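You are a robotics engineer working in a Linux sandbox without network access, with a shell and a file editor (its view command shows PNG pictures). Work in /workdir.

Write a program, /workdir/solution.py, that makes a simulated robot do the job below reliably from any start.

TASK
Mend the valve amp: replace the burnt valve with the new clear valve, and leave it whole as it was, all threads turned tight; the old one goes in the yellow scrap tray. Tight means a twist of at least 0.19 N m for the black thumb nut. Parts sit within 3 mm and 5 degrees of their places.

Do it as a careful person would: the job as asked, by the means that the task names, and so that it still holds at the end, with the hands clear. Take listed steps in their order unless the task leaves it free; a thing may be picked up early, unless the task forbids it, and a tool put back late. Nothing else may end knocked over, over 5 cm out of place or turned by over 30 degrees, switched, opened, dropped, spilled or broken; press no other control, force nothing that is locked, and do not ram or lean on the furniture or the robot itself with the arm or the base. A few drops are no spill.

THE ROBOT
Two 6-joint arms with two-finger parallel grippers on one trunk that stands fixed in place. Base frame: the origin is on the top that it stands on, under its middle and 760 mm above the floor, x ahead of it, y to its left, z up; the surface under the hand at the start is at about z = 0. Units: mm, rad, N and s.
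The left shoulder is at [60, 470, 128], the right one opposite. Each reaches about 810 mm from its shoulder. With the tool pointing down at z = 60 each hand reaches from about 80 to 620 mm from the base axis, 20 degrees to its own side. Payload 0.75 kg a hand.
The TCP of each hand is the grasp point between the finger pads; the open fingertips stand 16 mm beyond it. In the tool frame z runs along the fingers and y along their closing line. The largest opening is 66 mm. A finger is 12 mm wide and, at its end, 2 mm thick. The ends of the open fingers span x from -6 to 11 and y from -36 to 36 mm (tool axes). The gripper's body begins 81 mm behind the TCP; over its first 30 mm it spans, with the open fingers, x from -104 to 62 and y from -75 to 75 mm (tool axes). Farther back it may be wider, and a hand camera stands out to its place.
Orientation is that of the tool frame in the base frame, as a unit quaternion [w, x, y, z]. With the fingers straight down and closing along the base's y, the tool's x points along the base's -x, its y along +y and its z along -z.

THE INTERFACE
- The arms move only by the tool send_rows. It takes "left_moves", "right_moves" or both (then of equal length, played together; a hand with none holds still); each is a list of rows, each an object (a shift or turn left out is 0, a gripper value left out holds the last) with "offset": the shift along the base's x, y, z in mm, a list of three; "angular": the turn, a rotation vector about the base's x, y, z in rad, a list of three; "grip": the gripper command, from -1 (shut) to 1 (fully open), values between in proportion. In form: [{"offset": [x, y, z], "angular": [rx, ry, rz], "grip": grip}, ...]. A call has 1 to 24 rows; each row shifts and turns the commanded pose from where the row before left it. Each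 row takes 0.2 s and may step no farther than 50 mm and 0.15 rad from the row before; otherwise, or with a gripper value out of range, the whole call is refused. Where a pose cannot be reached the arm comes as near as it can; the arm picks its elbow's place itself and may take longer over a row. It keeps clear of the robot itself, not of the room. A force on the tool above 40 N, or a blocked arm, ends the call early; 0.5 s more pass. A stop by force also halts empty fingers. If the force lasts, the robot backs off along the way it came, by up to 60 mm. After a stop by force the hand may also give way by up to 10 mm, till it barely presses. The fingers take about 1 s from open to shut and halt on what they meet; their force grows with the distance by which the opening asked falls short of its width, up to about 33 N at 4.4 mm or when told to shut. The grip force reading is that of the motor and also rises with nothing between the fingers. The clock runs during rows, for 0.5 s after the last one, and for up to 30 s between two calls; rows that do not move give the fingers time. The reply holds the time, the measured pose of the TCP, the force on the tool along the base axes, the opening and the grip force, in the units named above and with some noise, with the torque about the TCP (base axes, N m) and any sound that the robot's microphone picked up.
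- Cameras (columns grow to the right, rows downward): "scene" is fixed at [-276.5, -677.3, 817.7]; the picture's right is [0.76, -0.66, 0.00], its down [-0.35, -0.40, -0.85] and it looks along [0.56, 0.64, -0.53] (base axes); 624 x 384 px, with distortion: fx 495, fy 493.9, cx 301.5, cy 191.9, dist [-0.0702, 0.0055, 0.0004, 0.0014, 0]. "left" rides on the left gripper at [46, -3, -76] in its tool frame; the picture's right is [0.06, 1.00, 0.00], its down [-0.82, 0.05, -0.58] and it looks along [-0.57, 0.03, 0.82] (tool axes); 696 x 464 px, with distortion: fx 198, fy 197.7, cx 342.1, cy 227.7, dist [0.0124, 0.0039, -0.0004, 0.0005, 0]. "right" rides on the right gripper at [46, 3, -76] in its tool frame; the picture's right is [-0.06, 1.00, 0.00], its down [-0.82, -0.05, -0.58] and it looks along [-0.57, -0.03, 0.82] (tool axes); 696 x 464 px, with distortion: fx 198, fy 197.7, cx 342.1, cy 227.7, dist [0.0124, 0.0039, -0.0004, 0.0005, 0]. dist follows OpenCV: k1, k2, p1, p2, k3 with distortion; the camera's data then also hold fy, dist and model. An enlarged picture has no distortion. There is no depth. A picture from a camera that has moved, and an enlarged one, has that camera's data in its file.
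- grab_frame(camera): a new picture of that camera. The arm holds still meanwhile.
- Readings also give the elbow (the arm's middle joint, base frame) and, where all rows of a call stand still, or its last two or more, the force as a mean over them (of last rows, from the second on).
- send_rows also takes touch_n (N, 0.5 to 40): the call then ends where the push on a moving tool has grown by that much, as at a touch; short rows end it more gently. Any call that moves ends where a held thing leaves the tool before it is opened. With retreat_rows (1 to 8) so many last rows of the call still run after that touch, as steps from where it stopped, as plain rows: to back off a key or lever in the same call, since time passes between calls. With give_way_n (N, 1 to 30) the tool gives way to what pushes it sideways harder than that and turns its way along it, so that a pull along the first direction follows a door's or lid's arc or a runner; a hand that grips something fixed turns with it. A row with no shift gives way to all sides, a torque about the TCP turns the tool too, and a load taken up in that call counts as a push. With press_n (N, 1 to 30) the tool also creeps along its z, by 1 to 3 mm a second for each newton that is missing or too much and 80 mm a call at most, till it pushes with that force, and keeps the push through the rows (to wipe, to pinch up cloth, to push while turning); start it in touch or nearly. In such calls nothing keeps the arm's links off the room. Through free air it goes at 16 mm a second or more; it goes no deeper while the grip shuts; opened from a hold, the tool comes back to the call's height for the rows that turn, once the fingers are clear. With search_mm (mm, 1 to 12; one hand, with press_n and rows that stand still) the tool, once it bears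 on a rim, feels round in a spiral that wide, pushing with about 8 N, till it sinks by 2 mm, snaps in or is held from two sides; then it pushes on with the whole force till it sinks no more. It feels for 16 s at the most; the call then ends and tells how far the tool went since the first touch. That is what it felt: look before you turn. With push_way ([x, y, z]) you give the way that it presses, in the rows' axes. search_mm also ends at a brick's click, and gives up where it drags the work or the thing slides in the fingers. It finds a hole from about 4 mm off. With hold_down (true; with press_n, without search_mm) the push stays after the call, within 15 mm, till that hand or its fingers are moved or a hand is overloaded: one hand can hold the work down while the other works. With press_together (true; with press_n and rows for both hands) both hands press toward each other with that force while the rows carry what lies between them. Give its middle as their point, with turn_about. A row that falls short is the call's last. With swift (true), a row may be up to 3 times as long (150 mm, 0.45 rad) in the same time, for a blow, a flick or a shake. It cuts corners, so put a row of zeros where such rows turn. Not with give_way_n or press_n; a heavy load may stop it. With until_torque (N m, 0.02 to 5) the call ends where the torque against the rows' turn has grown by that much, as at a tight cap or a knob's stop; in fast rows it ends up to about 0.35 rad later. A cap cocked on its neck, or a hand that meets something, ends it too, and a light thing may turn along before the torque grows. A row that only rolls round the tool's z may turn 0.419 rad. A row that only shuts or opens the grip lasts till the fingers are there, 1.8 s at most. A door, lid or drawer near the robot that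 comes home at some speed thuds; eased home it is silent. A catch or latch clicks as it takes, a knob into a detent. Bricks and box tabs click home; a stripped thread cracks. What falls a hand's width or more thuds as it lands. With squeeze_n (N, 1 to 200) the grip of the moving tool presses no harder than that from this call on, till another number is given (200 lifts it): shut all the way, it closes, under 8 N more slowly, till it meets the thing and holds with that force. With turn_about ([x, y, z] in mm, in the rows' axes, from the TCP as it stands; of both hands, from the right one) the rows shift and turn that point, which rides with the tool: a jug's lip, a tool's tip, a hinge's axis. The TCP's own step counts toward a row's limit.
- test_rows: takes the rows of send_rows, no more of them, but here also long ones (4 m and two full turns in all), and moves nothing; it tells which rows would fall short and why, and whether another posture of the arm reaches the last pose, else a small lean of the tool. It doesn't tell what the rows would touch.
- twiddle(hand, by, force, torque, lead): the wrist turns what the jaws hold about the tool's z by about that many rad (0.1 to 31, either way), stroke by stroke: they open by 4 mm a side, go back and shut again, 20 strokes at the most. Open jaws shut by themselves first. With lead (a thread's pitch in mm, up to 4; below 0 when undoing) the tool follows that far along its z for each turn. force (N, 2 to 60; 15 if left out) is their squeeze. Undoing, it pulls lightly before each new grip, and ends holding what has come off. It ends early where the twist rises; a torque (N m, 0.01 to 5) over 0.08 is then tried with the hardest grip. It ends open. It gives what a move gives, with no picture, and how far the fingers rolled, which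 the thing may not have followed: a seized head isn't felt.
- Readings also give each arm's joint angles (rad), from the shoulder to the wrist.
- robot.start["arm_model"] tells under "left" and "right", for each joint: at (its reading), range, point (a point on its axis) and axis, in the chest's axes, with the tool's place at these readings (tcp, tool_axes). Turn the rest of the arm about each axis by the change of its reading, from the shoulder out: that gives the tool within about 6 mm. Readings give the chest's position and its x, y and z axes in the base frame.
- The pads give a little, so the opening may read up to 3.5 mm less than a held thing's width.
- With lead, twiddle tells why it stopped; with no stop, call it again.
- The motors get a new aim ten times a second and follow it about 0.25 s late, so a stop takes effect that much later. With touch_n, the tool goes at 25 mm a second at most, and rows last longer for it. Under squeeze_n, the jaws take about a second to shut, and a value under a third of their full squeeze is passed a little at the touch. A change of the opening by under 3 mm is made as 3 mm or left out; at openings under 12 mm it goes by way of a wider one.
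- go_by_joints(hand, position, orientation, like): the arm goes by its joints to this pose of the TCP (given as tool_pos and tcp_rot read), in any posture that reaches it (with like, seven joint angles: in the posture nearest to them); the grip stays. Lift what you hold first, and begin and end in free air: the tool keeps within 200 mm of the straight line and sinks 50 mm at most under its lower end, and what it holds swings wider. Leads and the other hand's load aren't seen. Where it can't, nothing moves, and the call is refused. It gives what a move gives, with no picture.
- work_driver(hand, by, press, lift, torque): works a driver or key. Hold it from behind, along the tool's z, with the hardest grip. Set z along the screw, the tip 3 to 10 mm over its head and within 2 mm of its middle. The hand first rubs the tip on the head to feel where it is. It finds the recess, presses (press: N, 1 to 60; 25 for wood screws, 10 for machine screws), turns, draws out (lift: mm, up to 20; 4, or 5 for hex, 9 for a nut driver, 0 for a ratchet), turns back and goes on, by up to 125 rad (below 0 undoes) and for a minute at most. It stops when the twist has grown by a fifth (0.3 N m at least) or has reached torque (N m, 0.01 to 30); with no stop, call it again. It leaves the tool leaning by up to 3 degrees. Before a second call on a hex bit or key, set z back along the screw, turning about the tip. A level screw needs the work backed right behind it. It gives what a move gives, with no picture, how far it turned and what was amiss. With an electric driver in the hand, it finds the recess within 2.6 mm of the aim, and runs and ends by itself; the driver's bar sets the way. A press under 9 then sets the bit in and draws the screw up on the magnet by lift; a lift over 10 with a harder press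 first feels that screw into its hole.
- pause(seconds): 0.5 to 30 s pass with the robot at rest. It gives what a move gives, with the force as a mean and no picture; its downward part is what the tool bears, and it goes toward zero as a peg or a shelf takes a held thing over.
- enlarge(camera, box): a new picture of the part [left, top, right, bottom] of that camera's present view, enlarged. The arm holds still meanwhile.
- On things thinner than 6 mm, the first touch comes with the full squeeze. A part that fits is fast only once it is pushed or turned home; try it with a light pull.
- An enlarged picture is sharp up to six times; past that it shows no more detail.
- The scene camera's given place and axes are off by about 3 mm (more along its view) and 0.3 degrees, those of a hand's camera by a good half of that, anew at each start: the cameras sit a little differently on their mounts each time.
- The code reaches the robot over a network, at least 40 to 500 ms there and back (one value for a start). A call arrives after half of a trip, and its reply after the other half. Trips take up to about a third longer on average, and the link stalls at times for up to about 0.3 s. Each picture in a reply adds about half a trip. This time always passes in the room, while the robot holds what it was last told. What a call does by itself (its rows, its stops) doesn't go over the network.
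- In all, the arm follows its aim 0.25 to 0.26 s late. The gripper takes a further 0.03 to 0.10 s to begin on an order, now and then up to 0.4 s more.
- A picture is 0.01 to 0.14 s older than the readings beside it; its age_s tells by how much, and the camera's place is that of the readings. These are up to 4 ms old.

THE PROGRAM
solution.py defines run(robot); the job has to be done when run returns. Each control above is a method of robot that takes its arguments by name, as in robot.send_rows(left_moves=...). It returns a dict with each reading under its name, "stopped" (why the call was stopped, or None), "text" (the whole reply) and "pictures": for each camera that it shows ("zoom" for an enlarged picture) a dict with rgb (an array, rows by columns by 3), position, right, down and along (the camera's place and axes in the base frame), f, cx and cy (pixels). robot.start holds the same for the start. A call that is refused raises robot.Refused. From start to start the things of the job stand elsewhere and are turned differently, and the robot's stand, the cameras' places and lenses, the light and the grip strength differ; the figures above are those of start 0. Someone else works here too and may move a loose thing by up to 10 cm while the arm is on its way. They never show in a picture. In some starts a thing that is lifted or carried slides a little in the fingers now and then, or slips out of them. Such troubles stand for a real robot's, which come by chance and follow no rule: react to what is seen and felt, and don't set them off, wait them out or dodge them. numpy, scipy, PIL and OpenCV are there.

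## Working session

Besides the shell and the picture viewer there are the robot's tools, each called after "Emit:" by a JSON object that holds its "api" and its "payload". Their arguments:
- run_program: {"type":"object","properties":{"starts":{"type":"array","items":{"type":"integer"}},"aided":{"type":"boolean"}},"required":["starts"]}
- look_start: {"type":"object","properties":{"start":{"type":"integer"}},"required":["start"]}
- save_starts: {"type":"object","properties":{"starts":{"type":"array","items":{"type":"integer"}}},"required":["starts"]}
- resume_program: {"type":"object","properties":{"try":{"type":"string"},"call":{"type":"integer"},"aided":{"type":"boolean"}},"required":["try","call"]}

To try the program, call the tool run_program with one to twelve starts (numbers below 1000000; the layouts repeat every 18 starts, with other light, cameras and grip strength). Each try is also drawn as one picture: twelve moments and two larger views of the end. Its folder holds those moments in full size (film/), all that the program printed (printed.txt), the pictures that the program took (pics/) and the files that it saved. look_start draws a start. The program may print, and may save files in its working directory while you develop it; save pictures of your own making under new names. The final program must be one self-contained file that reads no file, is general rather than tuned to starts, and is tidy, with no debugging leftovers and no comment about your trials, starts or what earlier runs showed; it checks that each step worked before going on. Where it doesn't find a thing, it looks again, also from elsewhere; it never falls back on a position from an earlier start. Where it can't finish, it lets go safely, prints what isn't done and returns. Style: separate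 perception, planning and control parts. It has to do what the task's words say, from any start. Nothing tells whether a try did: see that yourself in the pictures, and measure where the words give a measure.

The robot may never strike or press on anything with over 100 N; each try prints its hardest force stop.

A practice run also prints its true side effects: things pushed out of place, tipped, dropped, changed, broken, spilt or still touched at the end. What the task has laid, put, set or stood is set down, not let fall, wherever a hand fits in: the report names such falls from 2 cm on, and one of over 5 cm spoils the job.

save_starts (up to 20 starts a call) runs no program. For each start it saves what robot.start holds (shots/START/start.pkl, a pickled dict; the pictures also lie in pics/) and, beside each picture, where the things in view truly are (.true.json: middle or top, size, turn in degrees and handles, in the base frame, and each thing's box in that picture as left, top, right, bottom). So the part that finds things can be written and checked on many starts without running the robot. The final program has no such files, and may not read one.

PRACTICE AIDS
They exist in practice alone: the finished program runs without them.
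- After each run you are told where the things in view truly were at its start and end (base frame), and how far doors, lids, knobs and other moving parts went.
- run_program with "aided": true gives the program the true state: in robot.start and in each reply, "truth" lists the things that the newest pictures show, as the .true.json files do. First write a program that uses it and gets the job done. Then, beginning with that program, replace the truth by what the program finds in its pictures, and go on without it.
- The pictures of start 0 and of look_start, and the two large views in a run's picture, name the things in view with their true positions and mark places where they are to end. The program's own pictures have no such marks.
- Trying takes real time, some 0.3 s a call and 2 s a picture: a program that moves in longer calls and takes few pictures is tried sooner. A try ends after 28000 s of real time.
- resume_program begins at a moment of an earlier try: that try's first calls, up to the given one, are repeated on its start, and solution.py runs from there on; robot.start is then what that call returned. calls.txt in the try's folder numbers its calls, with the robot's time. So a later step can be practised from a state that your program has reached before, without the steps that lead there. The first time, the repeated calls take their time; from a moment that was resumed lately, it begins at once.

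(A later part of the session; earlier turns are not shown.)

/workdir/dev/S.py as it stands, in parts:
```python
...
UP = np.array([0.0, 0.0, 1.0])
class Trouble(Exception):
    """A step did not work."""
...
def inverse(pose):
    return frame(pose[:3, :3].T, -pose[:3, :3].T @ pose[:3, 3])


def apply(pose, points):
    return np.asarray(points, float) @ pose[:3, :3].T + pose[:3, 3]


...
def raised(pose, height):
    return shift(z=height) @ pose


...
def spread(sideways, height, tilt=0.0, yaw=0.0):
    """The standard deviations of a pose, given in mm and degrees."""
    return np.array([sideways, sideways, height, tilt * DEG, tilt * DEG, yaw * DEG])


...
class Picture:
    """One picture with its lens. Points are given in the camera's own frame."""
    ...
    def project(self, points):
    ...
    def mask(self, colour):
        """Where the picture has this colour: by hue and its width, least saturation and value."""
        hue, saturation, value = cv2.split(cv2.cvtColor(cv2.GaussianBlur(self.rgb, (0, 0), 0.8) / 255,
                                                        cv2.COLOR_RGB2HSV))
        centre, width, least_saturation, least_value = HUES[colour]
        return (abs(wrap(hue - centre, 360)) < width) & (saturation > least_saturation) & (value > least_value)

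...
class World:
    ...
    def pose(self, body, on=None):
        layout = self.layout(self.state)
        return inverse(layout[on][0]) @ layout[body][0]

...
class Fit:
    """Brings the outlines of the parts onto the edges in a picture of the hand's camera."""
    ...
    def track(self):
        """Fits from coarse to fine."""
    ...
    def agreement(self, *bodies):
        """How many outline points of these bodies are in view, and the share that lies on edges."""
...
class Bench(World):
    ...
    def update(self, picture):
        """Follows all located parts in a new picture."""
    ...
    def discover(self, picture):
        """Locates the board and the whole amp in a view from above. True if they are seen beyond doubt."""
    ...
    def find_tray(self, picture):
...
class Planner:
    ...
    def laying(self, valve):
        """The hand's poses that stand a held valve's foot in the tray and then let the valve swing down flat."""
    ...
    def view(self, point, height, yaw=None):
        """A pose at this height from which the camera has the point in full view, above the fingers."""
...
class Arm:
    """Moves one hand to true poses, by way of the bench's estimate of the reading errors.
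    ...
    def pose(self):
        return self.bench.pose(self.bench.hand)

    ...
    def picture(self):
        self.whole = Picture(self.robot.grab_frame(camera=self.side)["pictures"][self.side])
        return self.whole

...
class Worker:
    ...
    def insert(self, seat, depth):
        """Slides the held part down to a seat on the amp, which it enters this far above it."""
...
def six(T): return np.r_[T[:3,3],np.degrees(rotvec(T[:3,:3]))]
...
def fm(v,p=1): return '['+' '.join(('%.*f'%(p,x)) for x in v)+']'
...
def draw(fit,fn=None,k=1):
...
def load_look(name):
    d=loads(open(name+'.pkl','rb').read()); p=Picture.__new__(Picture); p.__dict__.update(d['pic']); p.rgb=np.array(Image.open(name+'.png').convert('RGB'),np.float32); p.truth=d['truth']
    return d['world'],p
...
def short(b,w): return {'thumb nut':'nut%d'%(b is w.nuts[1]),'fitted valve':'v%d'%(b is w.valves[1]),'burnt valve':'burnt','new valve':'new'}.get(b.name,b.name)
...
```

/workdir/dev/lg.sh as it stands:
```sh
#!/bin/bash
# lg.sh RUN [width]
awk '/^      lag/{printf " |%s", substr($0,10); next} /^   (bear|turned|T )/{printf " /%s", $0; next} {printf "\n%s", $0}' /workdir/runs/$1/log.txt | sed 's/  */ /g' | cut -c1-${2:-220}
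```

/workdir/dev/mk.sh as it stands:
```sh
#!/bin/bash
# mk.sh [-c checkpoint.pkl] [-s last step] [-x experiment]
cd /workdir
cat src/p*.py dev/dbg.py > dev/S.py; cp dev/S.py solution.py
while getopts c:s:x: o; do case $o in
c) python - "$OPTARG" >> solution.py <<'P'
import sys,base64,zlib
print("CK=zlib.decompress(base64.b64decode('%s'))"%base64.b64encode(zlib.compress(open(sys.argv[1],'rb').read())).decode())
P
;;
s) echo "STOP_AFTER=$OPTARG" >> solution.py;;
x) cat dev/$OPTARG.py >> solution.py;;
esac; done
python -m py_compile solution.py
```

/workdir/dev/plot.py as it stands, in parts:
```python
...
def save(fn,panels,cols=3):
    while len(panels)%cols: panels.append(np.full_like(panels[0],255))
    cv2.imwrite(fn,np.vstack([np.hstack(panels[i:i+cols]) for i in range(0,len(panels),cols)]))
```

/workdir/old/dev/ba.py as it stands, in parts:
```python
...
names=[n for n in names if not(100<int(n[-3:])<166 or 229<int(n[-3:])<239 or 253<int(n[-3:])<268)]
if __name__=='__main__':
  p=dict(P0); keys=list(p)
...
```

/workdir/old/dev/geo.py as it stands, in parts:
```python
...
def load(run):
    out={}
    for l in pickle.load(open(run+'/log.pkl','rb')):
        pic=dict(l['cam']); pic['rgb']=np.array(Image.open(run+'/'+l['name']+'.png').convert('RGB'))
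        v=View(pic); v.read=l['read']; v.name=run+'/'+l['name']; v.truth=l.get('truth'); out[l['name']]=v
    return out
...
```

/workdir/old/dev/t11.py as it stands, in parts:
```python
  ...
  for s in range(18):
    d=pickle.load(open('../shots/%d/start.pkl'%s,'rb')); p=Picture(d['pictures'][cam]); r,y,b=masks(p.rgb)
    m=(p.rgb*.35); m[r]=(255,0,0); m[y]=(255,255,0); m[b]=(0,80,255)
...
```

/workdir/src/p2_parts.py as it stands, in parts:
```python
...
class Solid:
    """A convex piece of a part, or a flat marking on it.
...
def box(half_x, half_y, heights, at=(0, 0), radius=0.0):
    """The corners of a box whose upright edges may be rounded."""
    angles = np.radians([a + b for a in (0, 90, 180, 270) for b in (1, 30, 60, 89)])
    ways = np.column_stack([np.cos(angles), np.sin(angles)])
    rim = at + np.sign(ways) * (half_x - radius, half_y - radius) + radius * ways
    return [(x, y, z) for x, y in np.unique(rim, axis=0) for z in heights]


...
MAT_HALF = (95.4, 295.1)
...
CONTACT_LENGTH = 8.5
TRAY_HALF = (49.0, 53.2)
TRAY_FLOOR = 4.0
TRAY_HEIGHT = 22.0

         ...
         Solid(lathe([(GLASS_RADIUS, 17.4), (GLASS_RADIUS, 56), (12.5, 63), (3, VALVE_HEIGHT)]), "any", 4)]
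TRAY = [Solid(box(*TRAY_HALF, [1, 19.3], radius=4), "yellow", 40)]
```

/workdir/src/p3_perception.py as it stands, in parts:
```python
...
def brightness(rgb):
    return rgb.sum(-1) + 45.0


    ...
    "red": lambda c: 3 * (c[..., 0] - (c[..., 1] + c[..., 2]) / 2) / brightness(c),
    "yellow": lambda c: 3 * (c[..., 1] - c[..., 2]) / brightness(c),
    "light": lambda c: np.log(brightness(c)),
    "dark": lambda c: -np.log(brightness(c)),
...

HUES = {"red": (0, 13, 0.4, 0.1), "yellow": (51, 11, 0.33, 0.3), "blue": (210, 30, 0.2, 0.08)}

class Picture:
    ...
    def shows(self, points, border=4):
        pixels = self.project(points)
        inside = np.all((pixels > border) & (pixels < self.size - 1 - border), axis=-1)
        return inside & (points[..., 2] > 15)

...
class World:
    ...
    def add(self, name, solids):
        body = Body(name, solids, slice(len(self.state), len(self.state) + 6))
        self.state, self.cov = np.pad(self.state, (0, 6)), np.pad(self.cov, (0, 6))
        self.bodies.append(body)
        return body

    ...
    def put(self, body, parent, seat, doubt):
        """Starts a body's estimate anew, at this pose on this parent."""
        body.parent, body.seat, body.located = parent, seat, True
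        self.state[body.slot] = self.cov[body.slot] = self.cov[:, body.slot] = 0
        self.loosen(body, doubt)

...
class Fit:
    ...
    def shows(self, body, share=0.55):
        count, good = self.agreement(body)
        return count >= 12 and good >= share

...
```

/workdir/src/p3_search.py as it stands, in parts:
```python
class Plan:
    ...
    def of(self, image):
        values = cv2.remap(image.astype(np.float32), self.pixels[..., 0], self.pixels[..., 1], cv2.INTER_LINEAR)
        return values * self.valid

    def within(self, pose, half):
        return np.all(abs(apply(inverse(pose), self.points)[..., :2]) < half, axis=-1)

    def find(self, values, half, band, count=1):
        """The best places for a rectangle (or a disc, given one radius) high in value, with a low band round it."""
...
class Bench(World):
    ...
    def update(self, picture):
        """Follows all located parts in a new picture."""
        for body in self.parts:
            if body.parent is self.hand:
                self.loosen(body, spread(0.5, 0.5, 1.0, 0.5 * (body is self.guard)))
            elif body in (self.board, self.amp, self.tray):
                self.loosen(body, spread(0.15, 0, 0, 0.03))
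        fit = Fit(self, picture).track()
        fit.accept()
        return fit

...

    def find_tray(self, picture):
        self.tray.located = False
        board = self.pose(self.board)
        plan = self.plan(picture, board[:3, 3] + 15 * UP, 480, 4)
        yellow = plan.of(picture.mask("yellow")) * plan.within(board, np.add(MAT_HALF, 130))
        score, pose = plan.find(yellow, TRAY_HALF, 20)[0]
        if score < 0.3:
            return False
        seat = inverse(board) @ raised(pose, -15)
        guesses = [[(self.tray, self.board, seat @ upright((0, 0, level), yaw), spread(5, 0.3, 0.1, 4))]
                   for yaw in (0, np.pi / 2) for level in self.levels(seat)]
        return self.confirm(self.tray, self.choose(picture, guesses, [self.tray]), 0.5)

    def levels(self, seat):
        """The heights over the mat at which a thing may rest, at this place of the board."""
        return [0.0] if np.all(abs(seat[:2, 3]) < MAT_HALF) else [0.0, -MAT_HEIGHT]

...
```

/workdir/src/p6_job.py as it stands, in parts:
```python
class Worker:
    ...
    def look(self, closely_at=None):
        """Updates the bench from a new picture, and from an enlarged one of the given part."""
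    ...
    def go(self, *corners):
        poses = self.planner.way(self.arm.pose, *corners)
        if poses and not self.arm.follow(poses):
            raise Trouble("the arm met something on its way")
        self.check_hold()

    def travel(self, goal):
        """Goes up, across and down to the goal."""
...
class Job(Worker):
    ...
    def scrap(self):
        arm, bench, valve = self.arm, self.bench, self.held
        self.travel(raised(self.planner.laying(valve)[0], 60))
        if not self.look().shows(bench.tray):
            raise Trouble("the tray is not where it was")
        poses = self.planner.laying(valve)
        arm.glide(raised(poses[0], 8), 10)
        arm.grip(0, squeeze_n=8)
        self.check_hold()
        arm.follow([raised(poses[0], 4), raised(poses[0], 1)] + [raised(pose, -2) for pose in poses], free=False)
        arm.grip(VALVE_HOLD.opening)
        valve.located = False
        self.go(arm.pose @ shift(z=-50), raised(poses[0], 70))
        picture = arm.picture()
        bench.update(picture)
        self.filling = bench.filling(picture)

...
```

```bash
cd /workdir; bash dev/lg.sh 025_start1 200 | tail -12; bash dev/lg.sh 025_start0 200 | grep -n -E "STEP|tray|gloss" ; bash dev/lg.sh 025_start0 230 | tail -28;  bash dev/lg.sh 025_start2 230 | tail -6
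```

```text
== STEP 0 find the amp call 0
#1 go_by_joints t 1.2 p [306.2 327.9 357.1] J6 0.520 F [0.3 -0.1 2.6] T [-0.05 0.03 0.00] op 66.0 0.1 
#2 1r [0.0 0.0 0.0] 0.00 g66 t 2.2 p [306.2 327.9 357.0] J6 0.520 F [0.1 -0.3 2.4] T [-0.03 0.03 0.04] op 66.0 0.1 | [-1 -4 -1 -0 0 -1]
- travel
#3 8r [-56.9 -176.2 -29.8] 0.00 t 4.6 p [249.0 154.6 320.4] J6 1.030 F [-1.8 4.6 -3.5] T [0.07 0.05 -0.05] op 66.0 0.1 | [4 1 -30 -1 6 5]
 discover True [268.0 145.9 11.0 0.0 -0.0 -1.3] [-0.6 -0.1 0.0 -0.0 -0.0 -0.0] [-0.6 -0.2 -0.1 3.2 -0.2 0.7]
 tray False [33.2 -235.3 0.0 0.0 0.0 163.3]
!! TROUBLE Trouble the tray is not to be seen
cpu 1.861140381
2:== STEP 0 find the amp call 0
8: tray True [48.5 -236.0 -0.0 -0.0 -0.0 89.6]
9:== STEP 1 take off the first thumb nut call 4
14:#7 look board:32/0.91 amp:63/1.00 guard:170/0.98 tray:41/0.49 nut0:57/0.75 | hand [-23.6 -93.1 191.7 0.3 0.3 -59.9] corr [0.0 0.4 -0.3 -0.1 -0.1 0.1]
15:#8 look board:64/0.91 amp:59/1.00 guard:214/1.00 tray:77/0.36 nut0:157/0.87 | hand [-23.8 -93.1 191.6 0.4 0.4 -60.0] corr [-0.2 -0.0 -0.1 0.1 0.0 -0.1]
18:#11 look board:24/1.00 amp:62/0.98 guard:183/0.91 tray:40/0.45 nut0:71/0.80 | hand [-24.5 -90.6 161.5 -0.1 -0.1 -60.0] corr [0.4 0.0 -0.1 -0.0 -0.0 0.1]
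42:#29 look board:51/0.75 amp:84/0.76 guard:99/0.94 tray:8/0.12 nut0:71/0.82 new:38/0.61 | hand [-24.6 -93.3 162.4 -0.7 -0.0 131.1] corr [0.2 -0.3 0.0 -0.2 0.1 -0.1]
103:== STEP 2 take off the second thumb nut call 76
200:== STEP 3 take off the guard call 151
205:#154 look board:47/0.96 amp:100/0.80 guard:357/0.95 tray:26/0.62 | hand [-26.9 -1.1 176.7 0.6 0.3 -90.3] corr [0.3 0.1 -0.2 0.0 -0.1 0.2]
208:#157 look board:36/0.97 amp:48/0.73 guard:443/0.95 tray:21/0.43 | hand [-24.8 0.0 144.3 -0.2 0.2 -90.1] corr [0.1 0.0 0.1 -0.0 -0.0 -0.1]
219:#166 look board:36/0.39 amp:35/0.94 guard:437/0.93 tray:13/0.46 | hand [-26.0 2.4 181.9 0.2 0.2 -89.6] corr [0.1 -0.1 -0.1 0.1 -0.0 0.3] | held [-26.2 1.3 177.5 0.2 -0.0 0.2] grip [0.2 1.2 4.5 0.0 0.2
233:== STEP 4 tell which valve is burnt call 176
236:#178 look board:79/1.00 amp:175/0.83 guard:129/0.99 tray:14/0.71 nut0:34/0.97 nut1:33/0.94 v0:42/0.60 v1:41/0.73 new:24/0.83 | hand [-27.6 -0.4 200.2 0.2 0.2 -0.5] corr [-0.0 0.1 -0.3 -0.0 -0.0 0.2]
237: gloss v0 0.028495684266090393
238: gloss v1 0.19996926188468933
239:== STEP 5 pull the burnt valve call 180
244:#183 look board:25/0.96 amp:181/0.77 tray:42/0.62 burnt:57/0.65 v1:55/0.82 | hand [-27.4 -36.3 166.5 0.1 -0.3 -60.3] corr [-0.1 -0.1 -0.3 -0.0 -0.1 0.2]
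248:#187 look board:17/0.94 amp:176/0.83 tray:37/0.59 burnt:93/0.74 v1:60/0.83 | hand [-24.7 -35.7 115.1 0.2 0.1 -59.8] corr [0.4 -0.0 -0.1 0.0 -0.1 0.2]
263:#200 look board:18/1.00 amp:91/0.82 tray:25/0.52 burnt:53/0.81 v1:61/0.82 | hand [-26.3 -33.9 156.3 0.7 0.4 -59.5] corr [-0.0 -0.0 0.2 0.0 -0.1 0.1] | held [-27.8 -31.7 105.6 2.1 1.4 0.3] grip [0.2 -0
264:== STEP 6 lay the burnt valve in the scrap tray call 200
267:#202 look board:23/0.96 tray:52/0.48 burnt:53/0.62 | hand [48.4 -244.1 117.1 -18.7 -3.1 -80.2] corr [0.9 0.8 -0.4 0.2 -0.0 0.0] | held [50.6 -258.5 68.6 -16.6 -5.7 -20.2] grip [0.4 -0.5 50.7 -1.2 -0.8
268:!! TROUBLE Trouble the tray is not where it was
#181 11r [1.5 -31.9 -35.1] -1.04 t 296.9 p [233.8 115.4 180.5] J6 0.051 F [0.6 -0.6 2.6] T [0.06 -0.01 0.06] op 65.7 0.0 | [3 3 -13 -2 4 2]
#182 1r [0.0 0.0 0.0] 0.00 g46 t 298.3 p [234.4 115.8 179.9] J6 0.051 F [0.7 -0.7 3.0] T [0.00 0.04 -0.02] op 45.6 0.0 | [3 2 -13 2 3 1]
#183 look board:25/0.96 amp:181/0.77 tray:42/0.62 burnt:57/0.65 v1:55/0.82 | hand [-27.4 -36.3 166.5 0.1 -0.3 -60.3] corr [-0.1 -0.1 -0.3 -0.0 -0.1 0.2]
#184 look board:31/1.00 amp:283/0.77 burnt:187/0.84 v1:72/0.96 | hand [-27.8 -36.3 166.4 0.2 -0.3 -60.3] corr [-0.4 -0.0 -0.1 0.0 -0.0 -0.0]
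#185 2r [4.7 1.2 -13.1] 0.01 t 300.6 p [236.7 115.1 166.2] J6 0.047 F [0.8 -1.6 2.1] T [0.06 0.01 0.03] op 45.6 0.0 | [-4 -1 -11 -0 3 -0]
#186 7r [1.3 0.5 -39.0] 0.01 t 302.8 p [237.4 116.3 128.5] J6 0.047 F [0.1 -1.1 2.1] T [0.04 0.07 -0.04] op 45.6 0.0 | [-3 2 -11 -2 1 -1]
#187 look board:17/0.94 amp:176/0.83 tray:37/0.59 burnt:93/0.74 v1:60/0.83 | hand [-24.7 -35.7 115.1 0.2 0.1 -59.8] corr [0.4 -0.0 -0.1 0.0 -0.1 0.2]
 settled [-0.2 -0.4 -0.4 -0.1 0.0 -0.2] beside 0.47 sag [1 -6 -17 -1 2 4] play [4 7 6 1 1 4]
#188 1r [0.0 0.0 0.0] 0.00 g0 squeeze_n=200 t 304.7 p [237.4 116.4 128.0] J6 0.045 F [0.4 -0.9 6.6] T [0.18 -0.05 0.04] op 27.4 33.0 | [-4 1 -11 0 1 -2]
#189 2r [0.0 -4.2 12.0] 0.00 t 305.8 p [237.4 116.4 128.1] J6 0.049 F [-0.3 2.0 -2.4] T [-0.01 -0.10 -0.09] op 27.4 33.4 | [1 -18 -26 -1 1 2] / bear -8 [0.0 -0.0 -0.1 0.0 -0.0 -0.1]
#190 2r [0.5 -1.0 4.0] -0.00 t 307.0 p [237.3 116.3 128.1] J6 0.049 F [0.3 1.0 -5.3] T [0.11 0.14 -0.02] op 27.4 32.5 | [1 -25 -30 -1 2 1] / bear -12 [0.1 0.1 -0.1 0.0 -0.0 -0.1]
#191 2r [0.6 -0.8 3.9] -0.00 t 308.2 p [237.3 116.3 128.2] J6 0.049 F [0.0 0.4 -7.3] T [0.21 0.12 -0.02] op 27.4 32.8 | [1 -31 -34 -1 1 -1] / bear -16 [0.1 0.1 -0.2 0.0 -0.0 -0.1]
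#192 2r [0.6 -0.8 4.0] -0.00 t 309.4 p [237.3 116.3 128.2] J6 0.049 F [-0.2 -0.3 -10.2] T [0.04 0.09 0.01] op 27.4 33.1 | [0 -37 -39 -1 2 -3] / bear -20 [0.1 0.1 -0.2 0.0 -0.0 -0.1]
#193 2r [0.5 -0.8 3.9] -0.00 t 310.6 p [237.2 116.3 128.2] J6 0.051 F [0.5 0.1 -15.5] T [-0.05 0.08 -0.04] op 27.4 32.5 | [-2 -43 -44 2 3 -5] / bear -24 [0.2 0.1 -0.2 -0.0 0.2 0.0]
#194 2r [0.6 -0.7 4.0] -0.00 t 311.8 p [237.1 116.2 129.5] J6 0.051 F [-0.5 1.7 -16.1] T [0.08 0.09 0.02] op 27.4 32.9 | [-3 -49 -44 3 -3 -7] / bear -28 [0.3 0.2 -1.5 -0.1 0.1 -0.0]
#195 2r [0.6 -0.5 5.3] -0.00 t 313.0 p [237.6 116.2 131.7] J6 0.049 F [-0.6 2.4 -16.0] T [0.17 0.06 0.05] op 27.4 32.9 | [-1 -55 -47 1 -4 -7] / bear -32 [-0.2 0.2 -3.7 0.1 -0.1 -0.1]
#196 2r [0.1 -0.4 6.1] -0.00 t 314.2 p [241.0 109.2 155.2] J6 0.049 F [-0.5 0.7 -3.3] T [-0.03 -0.06 -0.01] op 27.4 33.1 {'heard': 'pop'} | [-1 -27 -26 -2 4 -6] / bear -36 [-3.6 7.2 -27.3 3.6 1.6 -0.0]
#197 4r [-5.6 5.4 -8.5] 0.00 t 315.9 p [236.7 117.2 154.1] J6 0.052 F [-2.1 4.9 -2.6] T [-0.05 -0.02 -0.04] op 27.4 33.2 | [5 1 -41 -1 20 4]
- lift
#198 2r [0.6 2.0 5.6] 0.00 t 317.0 p [236.2 117.2 155.0] J6 0.054 F [0.5 -0.9 -1.8] T [0.05 0.01 0.00] op 27.4 33.7 | [1 -17 -32 -3 11 4]
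#199 2r [-0.8 0.5 15.9] -0.00 t 318.2 p [235.5 118.0 169.4] J6 0.054 F [-0.7 -0.1 -2.4] T [-0.07 -0.05 0.01] op 27.4 32.4 | [1 -16 -38 -2 14 5]
#200 look board:18/1.00 amp:91/0.82 tray:25/0.52 burnt:53/0.81 v1:61/0.82 | hand [-26.3 -33.9 156.3 0.7 0.4 -59.5] corr [-0.0 -0.0 0.2 0.0 -0.1 0.1] | held [-27.8 -31.7 105.6 2.1 1.4 0.3] grip [0.2 -0.4 50.8 -1.4 -1.0 -59.8] / T b
== STEP 6 lay the burnt valve in the scrap tray call 200
- travel
#201 16r [73.9 -206.0 -34.9] -0.36 t 323.1 p [313.3 -91.2 131.6] J6 -0.293 F [3.6 -7.6 0.5] T [0.05 0.04 0.03] op 27.4 32.9 | [2 -31 -2 4 -5 -13]
#202 look board:23/0.96 tray:52/0.48 burnt:53/0.62 | hand [48.4 -244.1 117.1 -18.7 -3.1 -80.2] corr [0.9 0.8 -0.4 0.2 -0.0 0.0] | held [50.6 -258.5 68.6 -16.6 -5.7 -20.2] grip [0.4 -0.5 50.7 -1.2 -0.8 -59.8] / T burnt valve [314.0
!! TROUBLE Trouble the tray is not where it was
cpu 10.060990943
== STEP 6 lay the burnt valve in the scrap tray call 198
- travel
#199 15r [71.9 -205.8 -49.7] -0.35 t 307.4 p [317.1 -84.8 126.5] J6 -0.281 F [3.2 -7.8 -0.1] T [0.05 0.01 0.10] op 27.3 33.5 | [6 -30 -12 2 -5 -2]
#200 look board:26/0.96 tray:54/0.39 burnt:60/0.62 | hand [48.4 -241.5 115.6 -18.6 -3.0 -80.1] corr [0.9 0.2 0.1 0.0 -0.0 0.1] | held [50.8 -255.6 65.8 -17.2 -6.2 -19.7] grip [1.1 -1.6 51.7 -0.8 -0.1 -60.2] / T burnt valve [314.0,
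!! TROUBLE Trouble the tray is not where it was
cpu 10.164271238000001
```

```bash
cd /workdir; ls runs/025_start0/L20* runs/025_start1/L* ; cat > dev/v.py <<'E'
import sys; sys.path.insert(0,'dev'); from S import *
# v.py OUT scale names...
ims=[]
for n in sys.argv[3:]:
    w,p=load_look('runs/'+n)
    if n.endswith('d'):
        w.discover(p); print(w.find_tray(p)); w.tray.located=True; f=Fit(w,p).track()
    else: f=w.update(p)
    print(n,' '.join('%s:%d/%.2f'%(short(b,w),*f.agreement(b)) for b in w.parts))
    ims.append(draw(f,None,float(sys.argv[2])))
H=max(i.shape[0] for i in ims); W=max(i.shape[1] for i in ims)
ims=[np.pad(i,((0,H-i.shape[0]),(0,W-i.shape[1]),(0,0))) for i in ims]
if len(ims)%2 and len(ims)>1: ims.append(0*ims[0])
Image.fromarray(np.vstack([np.hstack(ims[i:i+2]) for i in range(0,len(ims),2)])).save(sys.argv[1])
E
python dev/v.py /tmp/a.png 1.3 025_start0/L202 025_start1/L004d 025_start0/L178 025_start0/L008
```

```text
runs/025_start0/L200.pkl
runs/025_start0/L200.png
runs/025_start0/L202.pkl
runs/025_start0/L202.png
runs/025_start1/L004d.pkl
runs/025_start1/L004d.png
025_start0/L202 board:23/0.96 amp:0/0.00 guard:0/0.00 tray:52/0.48 nut0:0/0.00 nut1:0/0.00 burnt:53/0.62 v1:0/0.00 new:0/0.00
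False
025_start1/L004d board:71/0.96 amp:92/0.96 guard:206/0.95 tray:18/0.22 nut0:34/0.50 nut1:33/0.52 v0:0/0.00 v1:0/0.00 new:14/0.57
025_start0/L178 board:79/1.00 amp:175/0.83 guard:129/0.99 tray:14/0.71 nut0:34/0.97 nut1:33/0.94 v0:42/0.60 v1:41/0.73 new:24/0.83
025_start0/L008 board:64/0.91 amp:59/1.00 guard:214/1.00 tray:77/0.36 nut0:158/0.88 nut1:0/0.00 v0:0/0.00 v1:0/0.00 new:0/0.00
```

View /tmp/a.png

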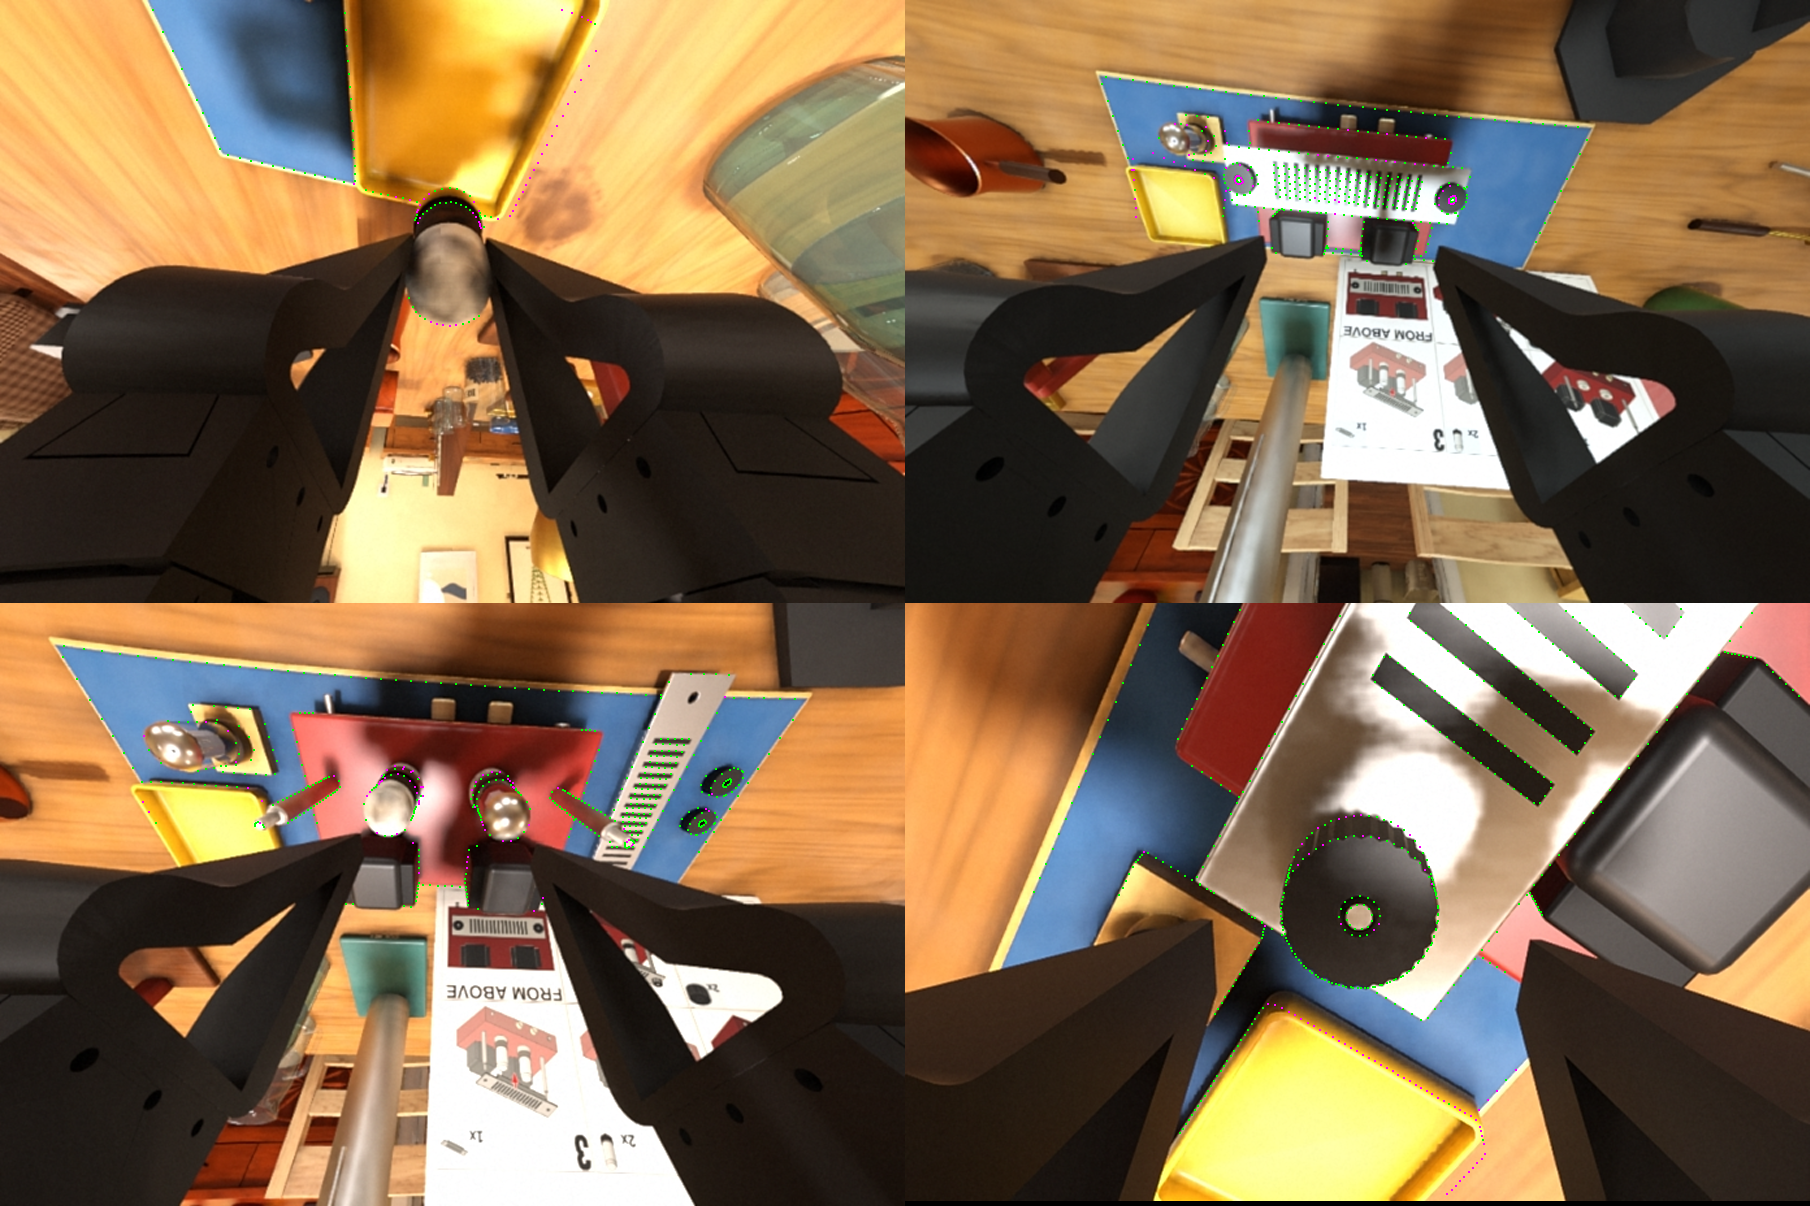

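```bash
cd /workdir; python - <<'E'
import json,glob
for f in sorted(glob.glob('shots/0/pics/*.true.json')):
    d=json.load(open(f))
    d=d if isinstance(d,list) else d.get('things',d)
    for t in d:
        if any(k in t['name'] for k in('scrap','board')): print(f[-20:],t)
E
cat dev/t2.py dev/t3.py
```

```text
s/000_left.true.json {'name': 'amp scrap', 'top': [309.0, -82.0, 15.0], 'size': [104.0, 94.0], 'yaw': -90.0}
/000_right.true.json {'name': 'amp scrap', 'top': [309.0, -82.0, 15.0], 'size': [104.0, 94.0], 'yaw': -90.0}
/000_scene.true.json {'name': 'amp scrap', 'top': [309.0, -82.0, 15.0], 'size': [104.0, 94.0], 'yaw': -90.0}
from S import *
import re,plot
w,_=load_look('../runs/022_start0/L234'); c=w.chain
L=open('../runs/022_start0/log.txt').read().split('\n'); D=[]
num=lambda s: np.array([float(x) for x in s.split()])
for i,l in enumerate(L):
    m=re.match(r'#(\d+) .* p \[(.*?)\] J6 (\S+) F \[(.*?)\] T \[(.*?)\]',l)
    if m and 'lag' in L[i+1]:
        n=int(m[1]); p=num(m[2]); lag=num(re.search(r'lag \[(.*?)\]',L[i+1])[1])
        if not(176<=n<=200 or n>=223): continue
        goal=w.chain.forward(w.joints)[0]; goal[:3,3]=p; q=c.solve(goal,w.joints)
        pose,tw=c.forward(q); tw[:3]+=np.cross(tw[3:].T,pose[:3,3]).T
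        tau=tw[:3].T@num(m[4])/1000+tw[3:].T@num(m[5]); D.append(np.r_[n,lag,tau])
D=np.array(D); n=D[:,0]; pull=(n>=186)&(n<=197); press=(n>=276)&(n<=287)
plot.save('/tmp/a.png',[plot.panel([(D[k,1+j],D[k,7+j]) for k in(~pull&~press,pull,press)],'J%d tau vs lag'%(j+1)) for j in range(6)])
print(c.axes,c.points)
from S import *
import glob,plot
q0,D,cd=pickle.load(open(glob.glob('../runs/*/id.pkl')[0],'rb')); c=Chain.__new__(Chain); c.__dict__.update(cd)
cmd=np.array([d[1] for d in D])*1e3; q=np.array([d[2] for d in D])*1e3; W=np.array([d[4] for d in D])
pose,tw=c.forward(q0); tw[:3]+=np.cross(tw[3:].T,pose[:3,3]).T; tau=W[:,:3]@tw[:3]/1000+W[:,3:]@tw[3:]
P=[plot.panel([(cmd[:58,j],q[:58,j]),(cmd[58:,j],q[58:,j])][:1],'J%d q vs cmd'%(j+1),lines=True) for j in(0,1,2)]
P+=[plot.panel([(cmd[:58,j]-q[:58,j],tau[:58,j]),(cmd[58:,j]-q[58:,j],tau[58:,j])],'J%d tau vs lag'%(j+1)) for j in(0,1,2)]
P+=[plot.panel([(np.diff(cmd[57:,j])[0::2],(cmd-q)[58::2,j]),(np.diff(cmd[57:,j])[0::2],(cmd-q)[59::2,j])],'J%d lag vs step'%(j+1)) for j in(0,1,2)]
plot.save('/tmp/a.png',P)
```

Emit:
{"api": "save_starts", "payload": {"starts": [20,21,22,23,24,25,26,27,28,29,30,31,32,33,34,35,36,37,38,39]}}

```text
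shots/20: start.pkl, pics/000_scene.true.json, pics/000_right.true.json, pics/000_left.true.json
shots/21: start.pkl, pics/000_scene.true.json, pics/000_right.true.json, pics/000_left.true.json
shots/22: start.pkl, pics/000_scene.true.json, pics/000_right.true.json, pics/000_left.true.json
shots/23: start.pkl, pics/000_scene.true.json, pics/000_right.true.json, pics/000_left.true.json
shots/24: start.pkl, pics/000_scene.true.json, pics/000_right.true.json, pics/000_left.true.json
shots/25: start.pkl, pics/000_scene.true.json, pics/000_right.true.json, pics/000_left.true.json
shots/26: start.pkl, pics/000_scene.true.json, pics/000_right.true.json, pics/000_left.true.json
shots/27: start.pkl, pics/000_scene.true.json, pics/000_right.true.json, pics/000_left.true.json
shots/28: start.pkl, pics/000_scene.true.json, pics/000_right.true.json, pics/000_left.true.json
shots/29: start.pkl, pics/000_scene.true.json, pics/000_right.true.json, pics/000_left.true.json
shots/30: start.pkl, pics/000_scene.true.json, pics/000_right.true.json, pics/000_left.true.json
shots/31: start.pkl, pics/000_scene.true.json, pics/000_right.true.json, pics/000_left.true.json
shots/32: start.pkl, pics/000_scene.true.json, pics/000_right.true.json, pics/000_left.true.json
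shots/33: start.pkl, pics/000_scene.true.json, pics/000_right.true.json, pics/000_left.true.json
shots/34: start.pkl, pics/000_scene.true.json, pics/000_right.true.json, pics/000_left.true.json
shots/35: start.pkl, pics/000_scene.true.json, pics/000_right.true.json, pics/000_left.true.json
shots/36: start.pkl, pics/000_scene.true.json, pics/000_right.true.json, pics/000_left.true.json
shots/37: start.pkl, pics/000_scene.true.json, pics/000_right.true.json, pics/000_left.true.json
shots/38: start.pkl, pics/000_scene.true.json, pics/000_right.true.json, pics/000_left.true.json
shots/39: start.pkl, pics/000_scene.true.json, pics/000_right.true.json, pics/000_left.true.json
```

```bash
cd /workdir; cat > dev/t5.py <<'E'
import sys; sys.path.insert(0,'dev'); from S import *
import glob,os
from multiprocessing import Pool
class R: pass
def one(n):
    r=R(); r.start=pickle.load(open('shots/%d/start.pkl'%n,'rb')); a=Arm(r,'left'); b=a.bench; p=Picture(r.start['pictures']['left'])
    ok=b.discover(p)
    if not ok: return n,'no amp',np.zeros((200,400,3),np.uint8)
    t=b.find_tray(p); s=six(b.pose(b.tray,b.board)); b.tray.located=True; f=Fit(b,p).track()
    uv=p.project(apply(inverse(b.pose(b.camera))@b.pose(b.board),(44,-232,10))); m=np.concatenate([draw(f),np.repeat(p.mask('yellow')[...,None],3,2).astype(np.uint8)*255],2)
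    m=np.pad(m,((100,100),(100,100),(0,0))); x,y=np.clip(uv.astype(int)+100,60,(800,600)); c=m[y-50:y+50,x-50:x+50]; c=cv2.resize(np.hstack([c[...,:3],c[...,3:]]),None,fx=2,fy=2)
    return n,'%s %s %d/%.2f'%(t,fm(s[[0,1,2,5]],0),*f.agreement(b.tray)),c
if __name__=='__main__':
    ns=sorted(int(os.path.basename(d)) for d in glob.glob('shots/*'))
    out=Pool(6).map(one,ns)
    for o in out: print(o[0],o[1],end=' | ')
    ims=[o[2] for o in out]; ims+=[0*ims[0]]*(-len(ims)%5)
    Image.fromarray(np.vstack([np.hstack(ims[i:i+5]) for i in range(0,len(ims),5)])).save('/tmp/a.png')
E
nproc; OMP_NUM_THREADS=1 python dev/t5.py
```

```text
2
0 True [43 -239 -0 0] 17/0.65 | 1 True [43 -233 -0 0] 17/0.94 | 2 True [47 -233 -0 -0] 19/0.84 | 3 True [43 -234 -0 2] 16/0.94 | 4 True [47 -236 -0 91] 19/0.63 | 5 no amp | 6 True [44 -234 0 -3] 19/0.79 | 7 no amp | 8 no amp | 9 False [47 -219 -0 178] 6/0.50 | 10 False [46 -227 0 1] 8/0.75 | 11 no amp | 12 no amp | 13 False [56 -223 -0 172] 7/0.14 | 14 False [52 -225 0 175] 9/0.33 | 15 False [25 -239 -0 25] 8/0.12 | 16 no amp | 17 False [47 -244 -0 90] 9/1.00 | 20 False [46 -224 0 176] 8/0.38 | 21 True [43 -233 -0 180] 19/1.00 | 22 True [43 -233 -0 0] 20/0.85 | 23 False [47 -219 -0 -176] 8/0.25 | 24 True [44 -233 -0 -2] 20/0.90 | 25 True [43 -233 -0 0] 20/0.95 | 26 False [51 -231 -0 172] 16/0.38 | 27 no amp | 28 no amp | 29 True [43 -233 -0 -0] 20/0.95 | 30 no amp | 31 True [43 -233 -0 0] 19/0.95 | 32 False [49 -233 0 -104] 17/0.24 | 33 True [44 -233 -0 -2] 14/0.93 | 34 True [48 -236 0 89] 20/0.60 | 35 True [42 -224 0 -180] 15/0.60 | 36 no amp | 37 True [45 -238 0 91] 15/0.60 | 38 True [43 -233 -0 -0] 19/0.95 | 39 True [43 -233 -0 179] 21/0.95 | 
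```

View /tmp/a.png

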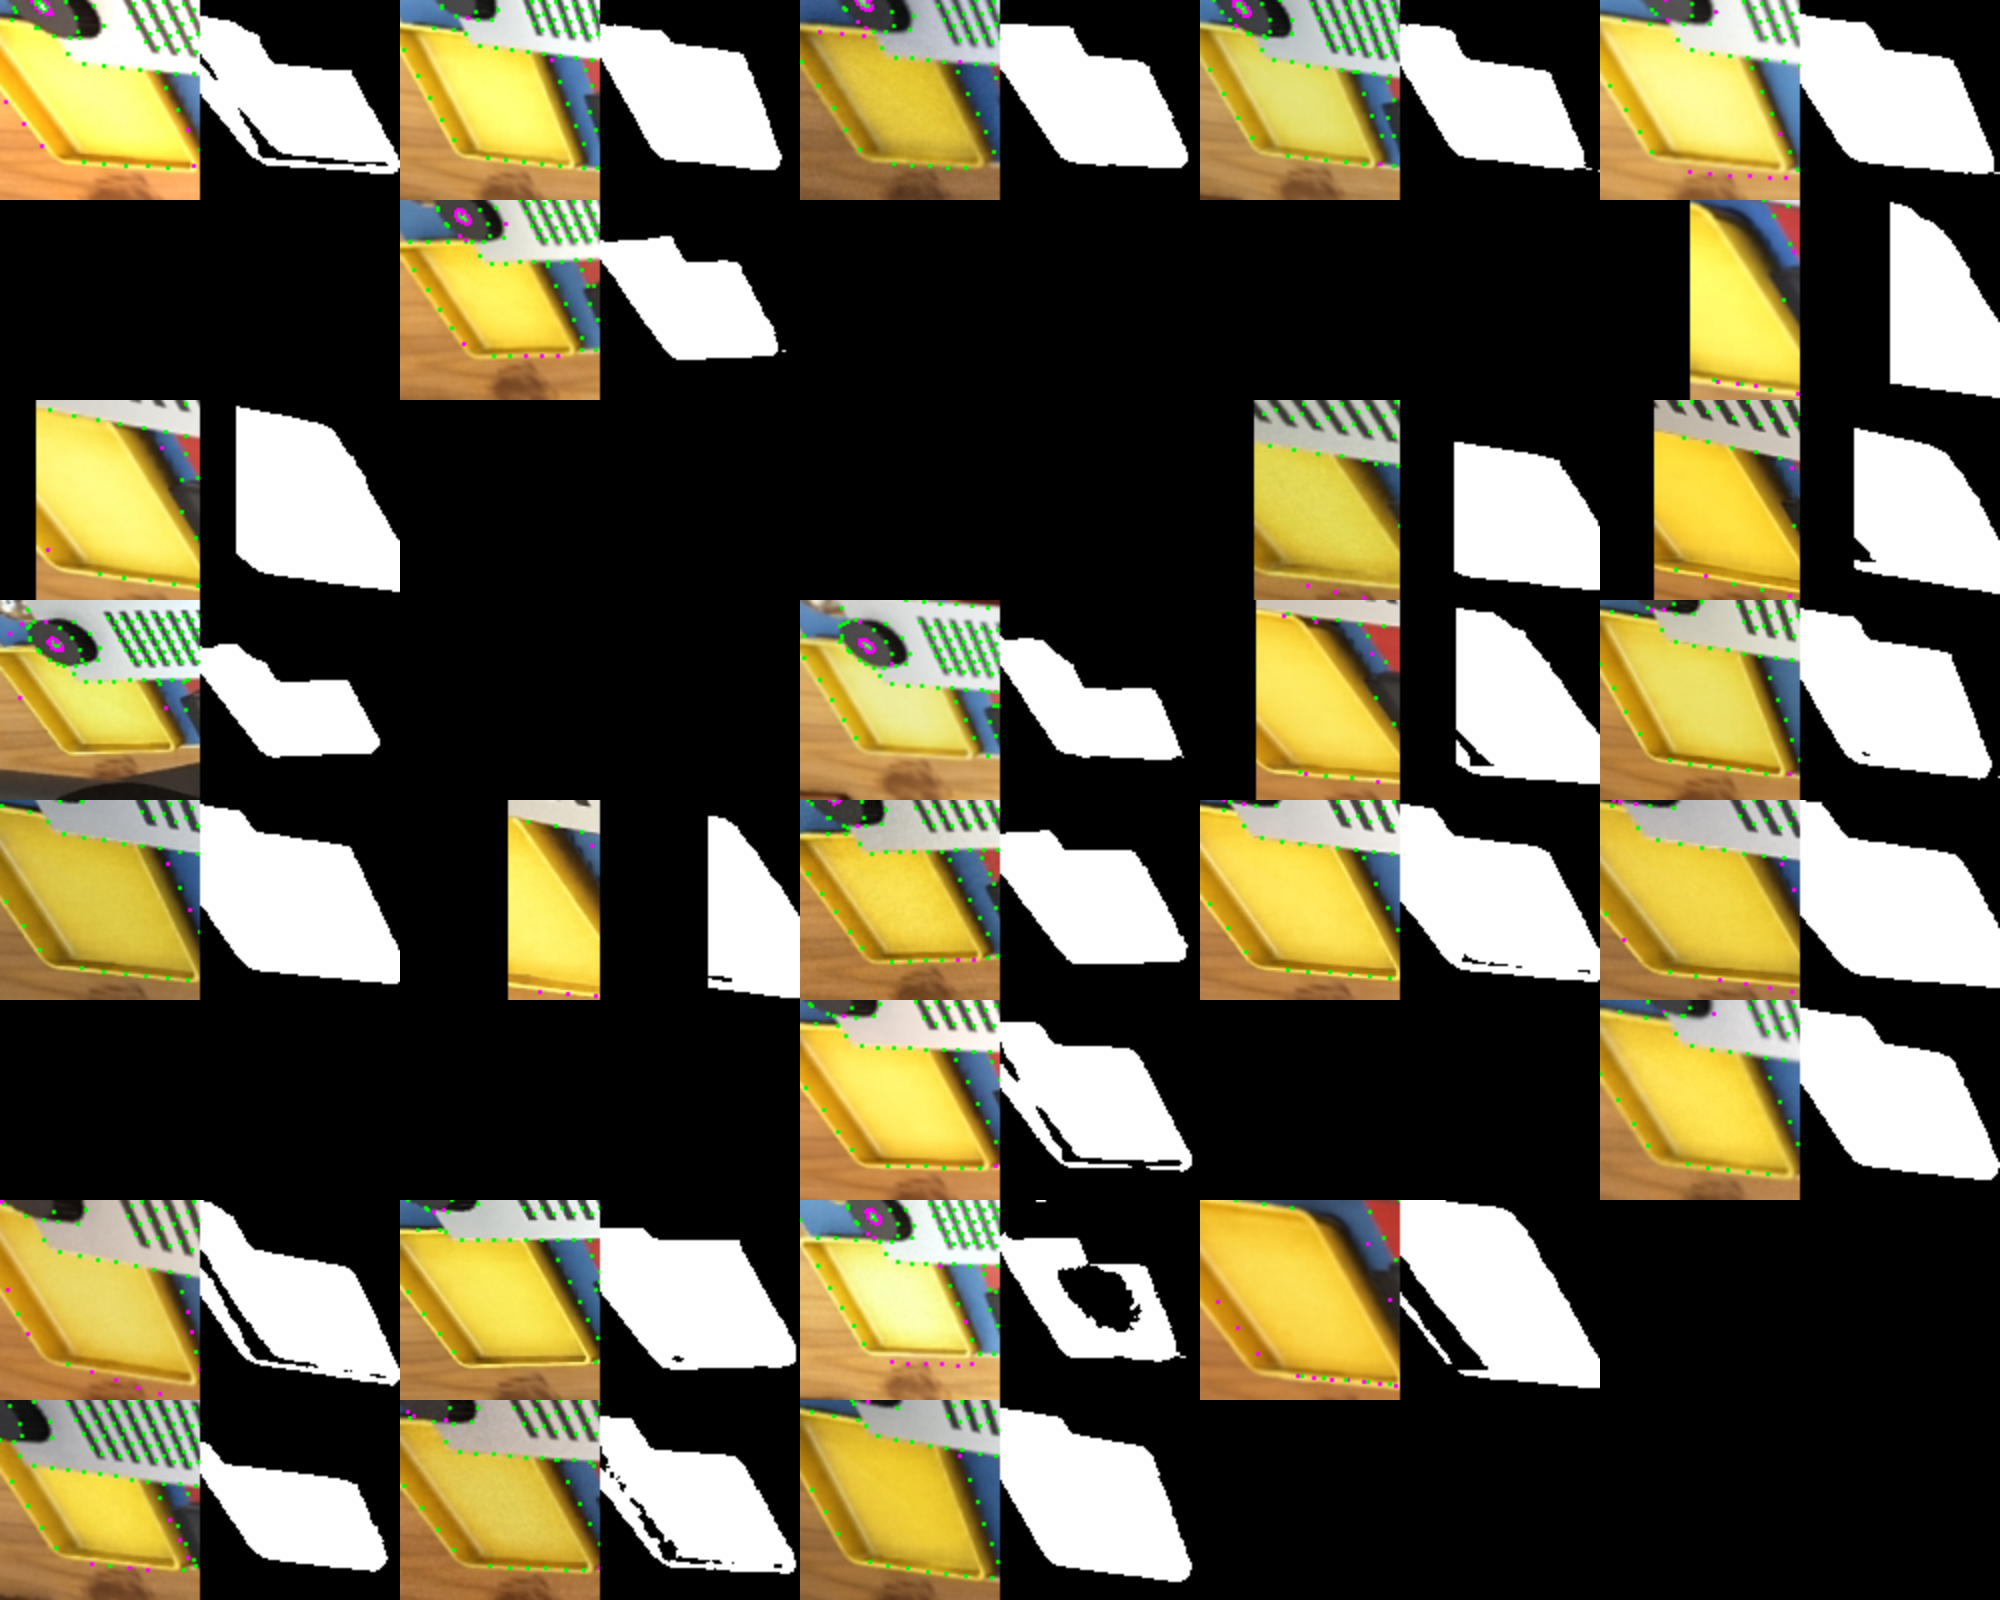

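```bash
cd /workdir; python - <<'E'
p='src/p2_parts.py'; s=open(p).read()
s=s.replace('TRAY = [Solid(box(*TRAY_HALF, [1, 19.3], radius=4), "yellow", 40)]','TRAY = [Solid(box(*TRAY_HALF, [0, TRAY_HEIGHT]))]')
s=s.replace('TRAY_HEIGHT = 22.0','TRAY_HEIGHT = 20.0').replace("TRAY_HALF = (49.0, 53.2)","TRAY_HALF = (51.0, 51.0)")
open(p,'w').write(s)
p='src/p3_perception.py'; s=open(p).read()
s=s.replace('''    "yellow": lambda c: 3 * (c[..., 1] - c[..., 2]) / brightness(c),\n''','').replace('"yellow": (51, 11, 0.33, 0.3)','"yellow": (53, 12, 0.2, 0.3)')
open(p,'w').write(s)
p='src/p3_search.py'; s=open(p).read()
a=s.index("    def find_tray"); b=s.index("    def levels")
s=s[:a]+'''    def find_tray(self, picture):
        """Locates the yellow tray on or at the board, if at least half of it is in view."""
        board = self.pose(self.board)
        plan = self.plan(picture, board[:3, 3] + 15 * UP, 480, 3)
        yellow = plan.of(picture.mask("yellow")) * plan.within(board, np.add(MAT_HALF, 130))
        score, pose = plan.find(yellow, TRAY_HALF, 20)[0]
        if score > 0.5:
            seat = inverse(board) @ raised(pose, -15)
            self.put(self.tray, self.board, raised(seat, self.levels(seat)[-1]), spread(0, 0))
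        return score > 0.5

'''+s[b:]
s=s.replace("elif body in (self.board, self.amp, self.tray):","elif body in (self.board, self.amp):")
open(p,'w').write(s)
p='src/p6_job.py'; s=open(p).read()
s=s.replace('''        self.travel(raised(self.planner.laying(valve)[0], 60))
        if not self.look().shows(bench.tray):
            raise Trouble("the tray is not where it was")
        poses = self.planner.laying(valve)
''','''        self.travel(self.planner.view(bench.pose(bench.tray)[:3, 3], 200))
        if not bench.find_tray(self.look().picture):
            raise Trouble("the tray is not where it was")
        poses = self.planner.laying(valve)
        self.go(raised(poses[0], 50))
        self.look()
        poses = self.planner.laying(valve)
''')
open(p,'w').write(s)
E
bash dev/mk.sh; OMP_NUM_THREADS=1 python dev/t5.py; python dev/v.py /tmp/b.png 1 025_start1/L004d  025_start0/L004d; bash dev/mk.sh -c runs/025_start0/ck200.pkl
```

```text
0 True [48 -243 -0 87] 0/0.00 | 1 True [47 -239 0 88] 0/0.00 | 2 True [47 -240 0 87] 0/0.00 | 3 True [46 -247 0 90] 0/0.00 | 4 True [45 -245 -0 89] 0/0.00 | 5 no amp | 6 True [45 -243 0 0] 0/0.00 | 7 no amp | 8 no amp | 9 True [48 -221 -0 1] 0/0.00 | 10 True [48 -224 0 1] 0/0.00 | 11 no amp | 12 no amp | 13 True [52 -221 -0 1] 0/0.00 | 14 True [52 -225 0 4] 0/0.00 | 15 False [-286 -128 -10 -5] 0/0.00 | 16 no amp | 17 True [44 -246 0 3] 0/0.00 | 20 True [46 -225 0 -1] 0/0.00 | 21 True [46 -241 0 90] 0/0.00 | 22 True [45 -242 -0 88] 0/0.00 | 23 False [-262 -162 -11 1] 0/0.00 | 24 True [46 -228 0 0] 0/0.00 | 25 True [47 -228 -0 87] 0/0.00 | 26 True [51 -230 -0 79] 0/0.00 | 27 no amp | 28 no amp | 29 True [43 -227 0 -3] 0/0.00 | 30 no amp | 31 True [46 -239 -0 88] 0/0.00 | 32 True [46 -222 0 88] 0/0.00 | 33 True [43 -228 -0 0] 0/0.00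 | 34 True [46 -245 0 0] 0/0.00 | 35 True [45 -222 0 0] 0/0.00 | 36 no amp | 37 True [58 -232 0 71] 0/0.00 | 38 True [47 -227 0 -2] 0/0.00 | 39 True [46 -229 0 87] 0/0.00 | True
025_start1/L004d board:71/0.96 amp:92/0.96 guard:206/0.95 tray:0/0.00 nut0:34/0.53 nut1:33/0.52 v0:0/0.00 v1:0/0.00 new:14/0.57
True
025_start0/L004d board:100/0.91 amp:105/0.96 guard:211/0.96 tray:0/0.00 nut0:35/0.60 nut1:34/0.59 v0:0/0.00 v1:0/0.00 new:16/0.69
```

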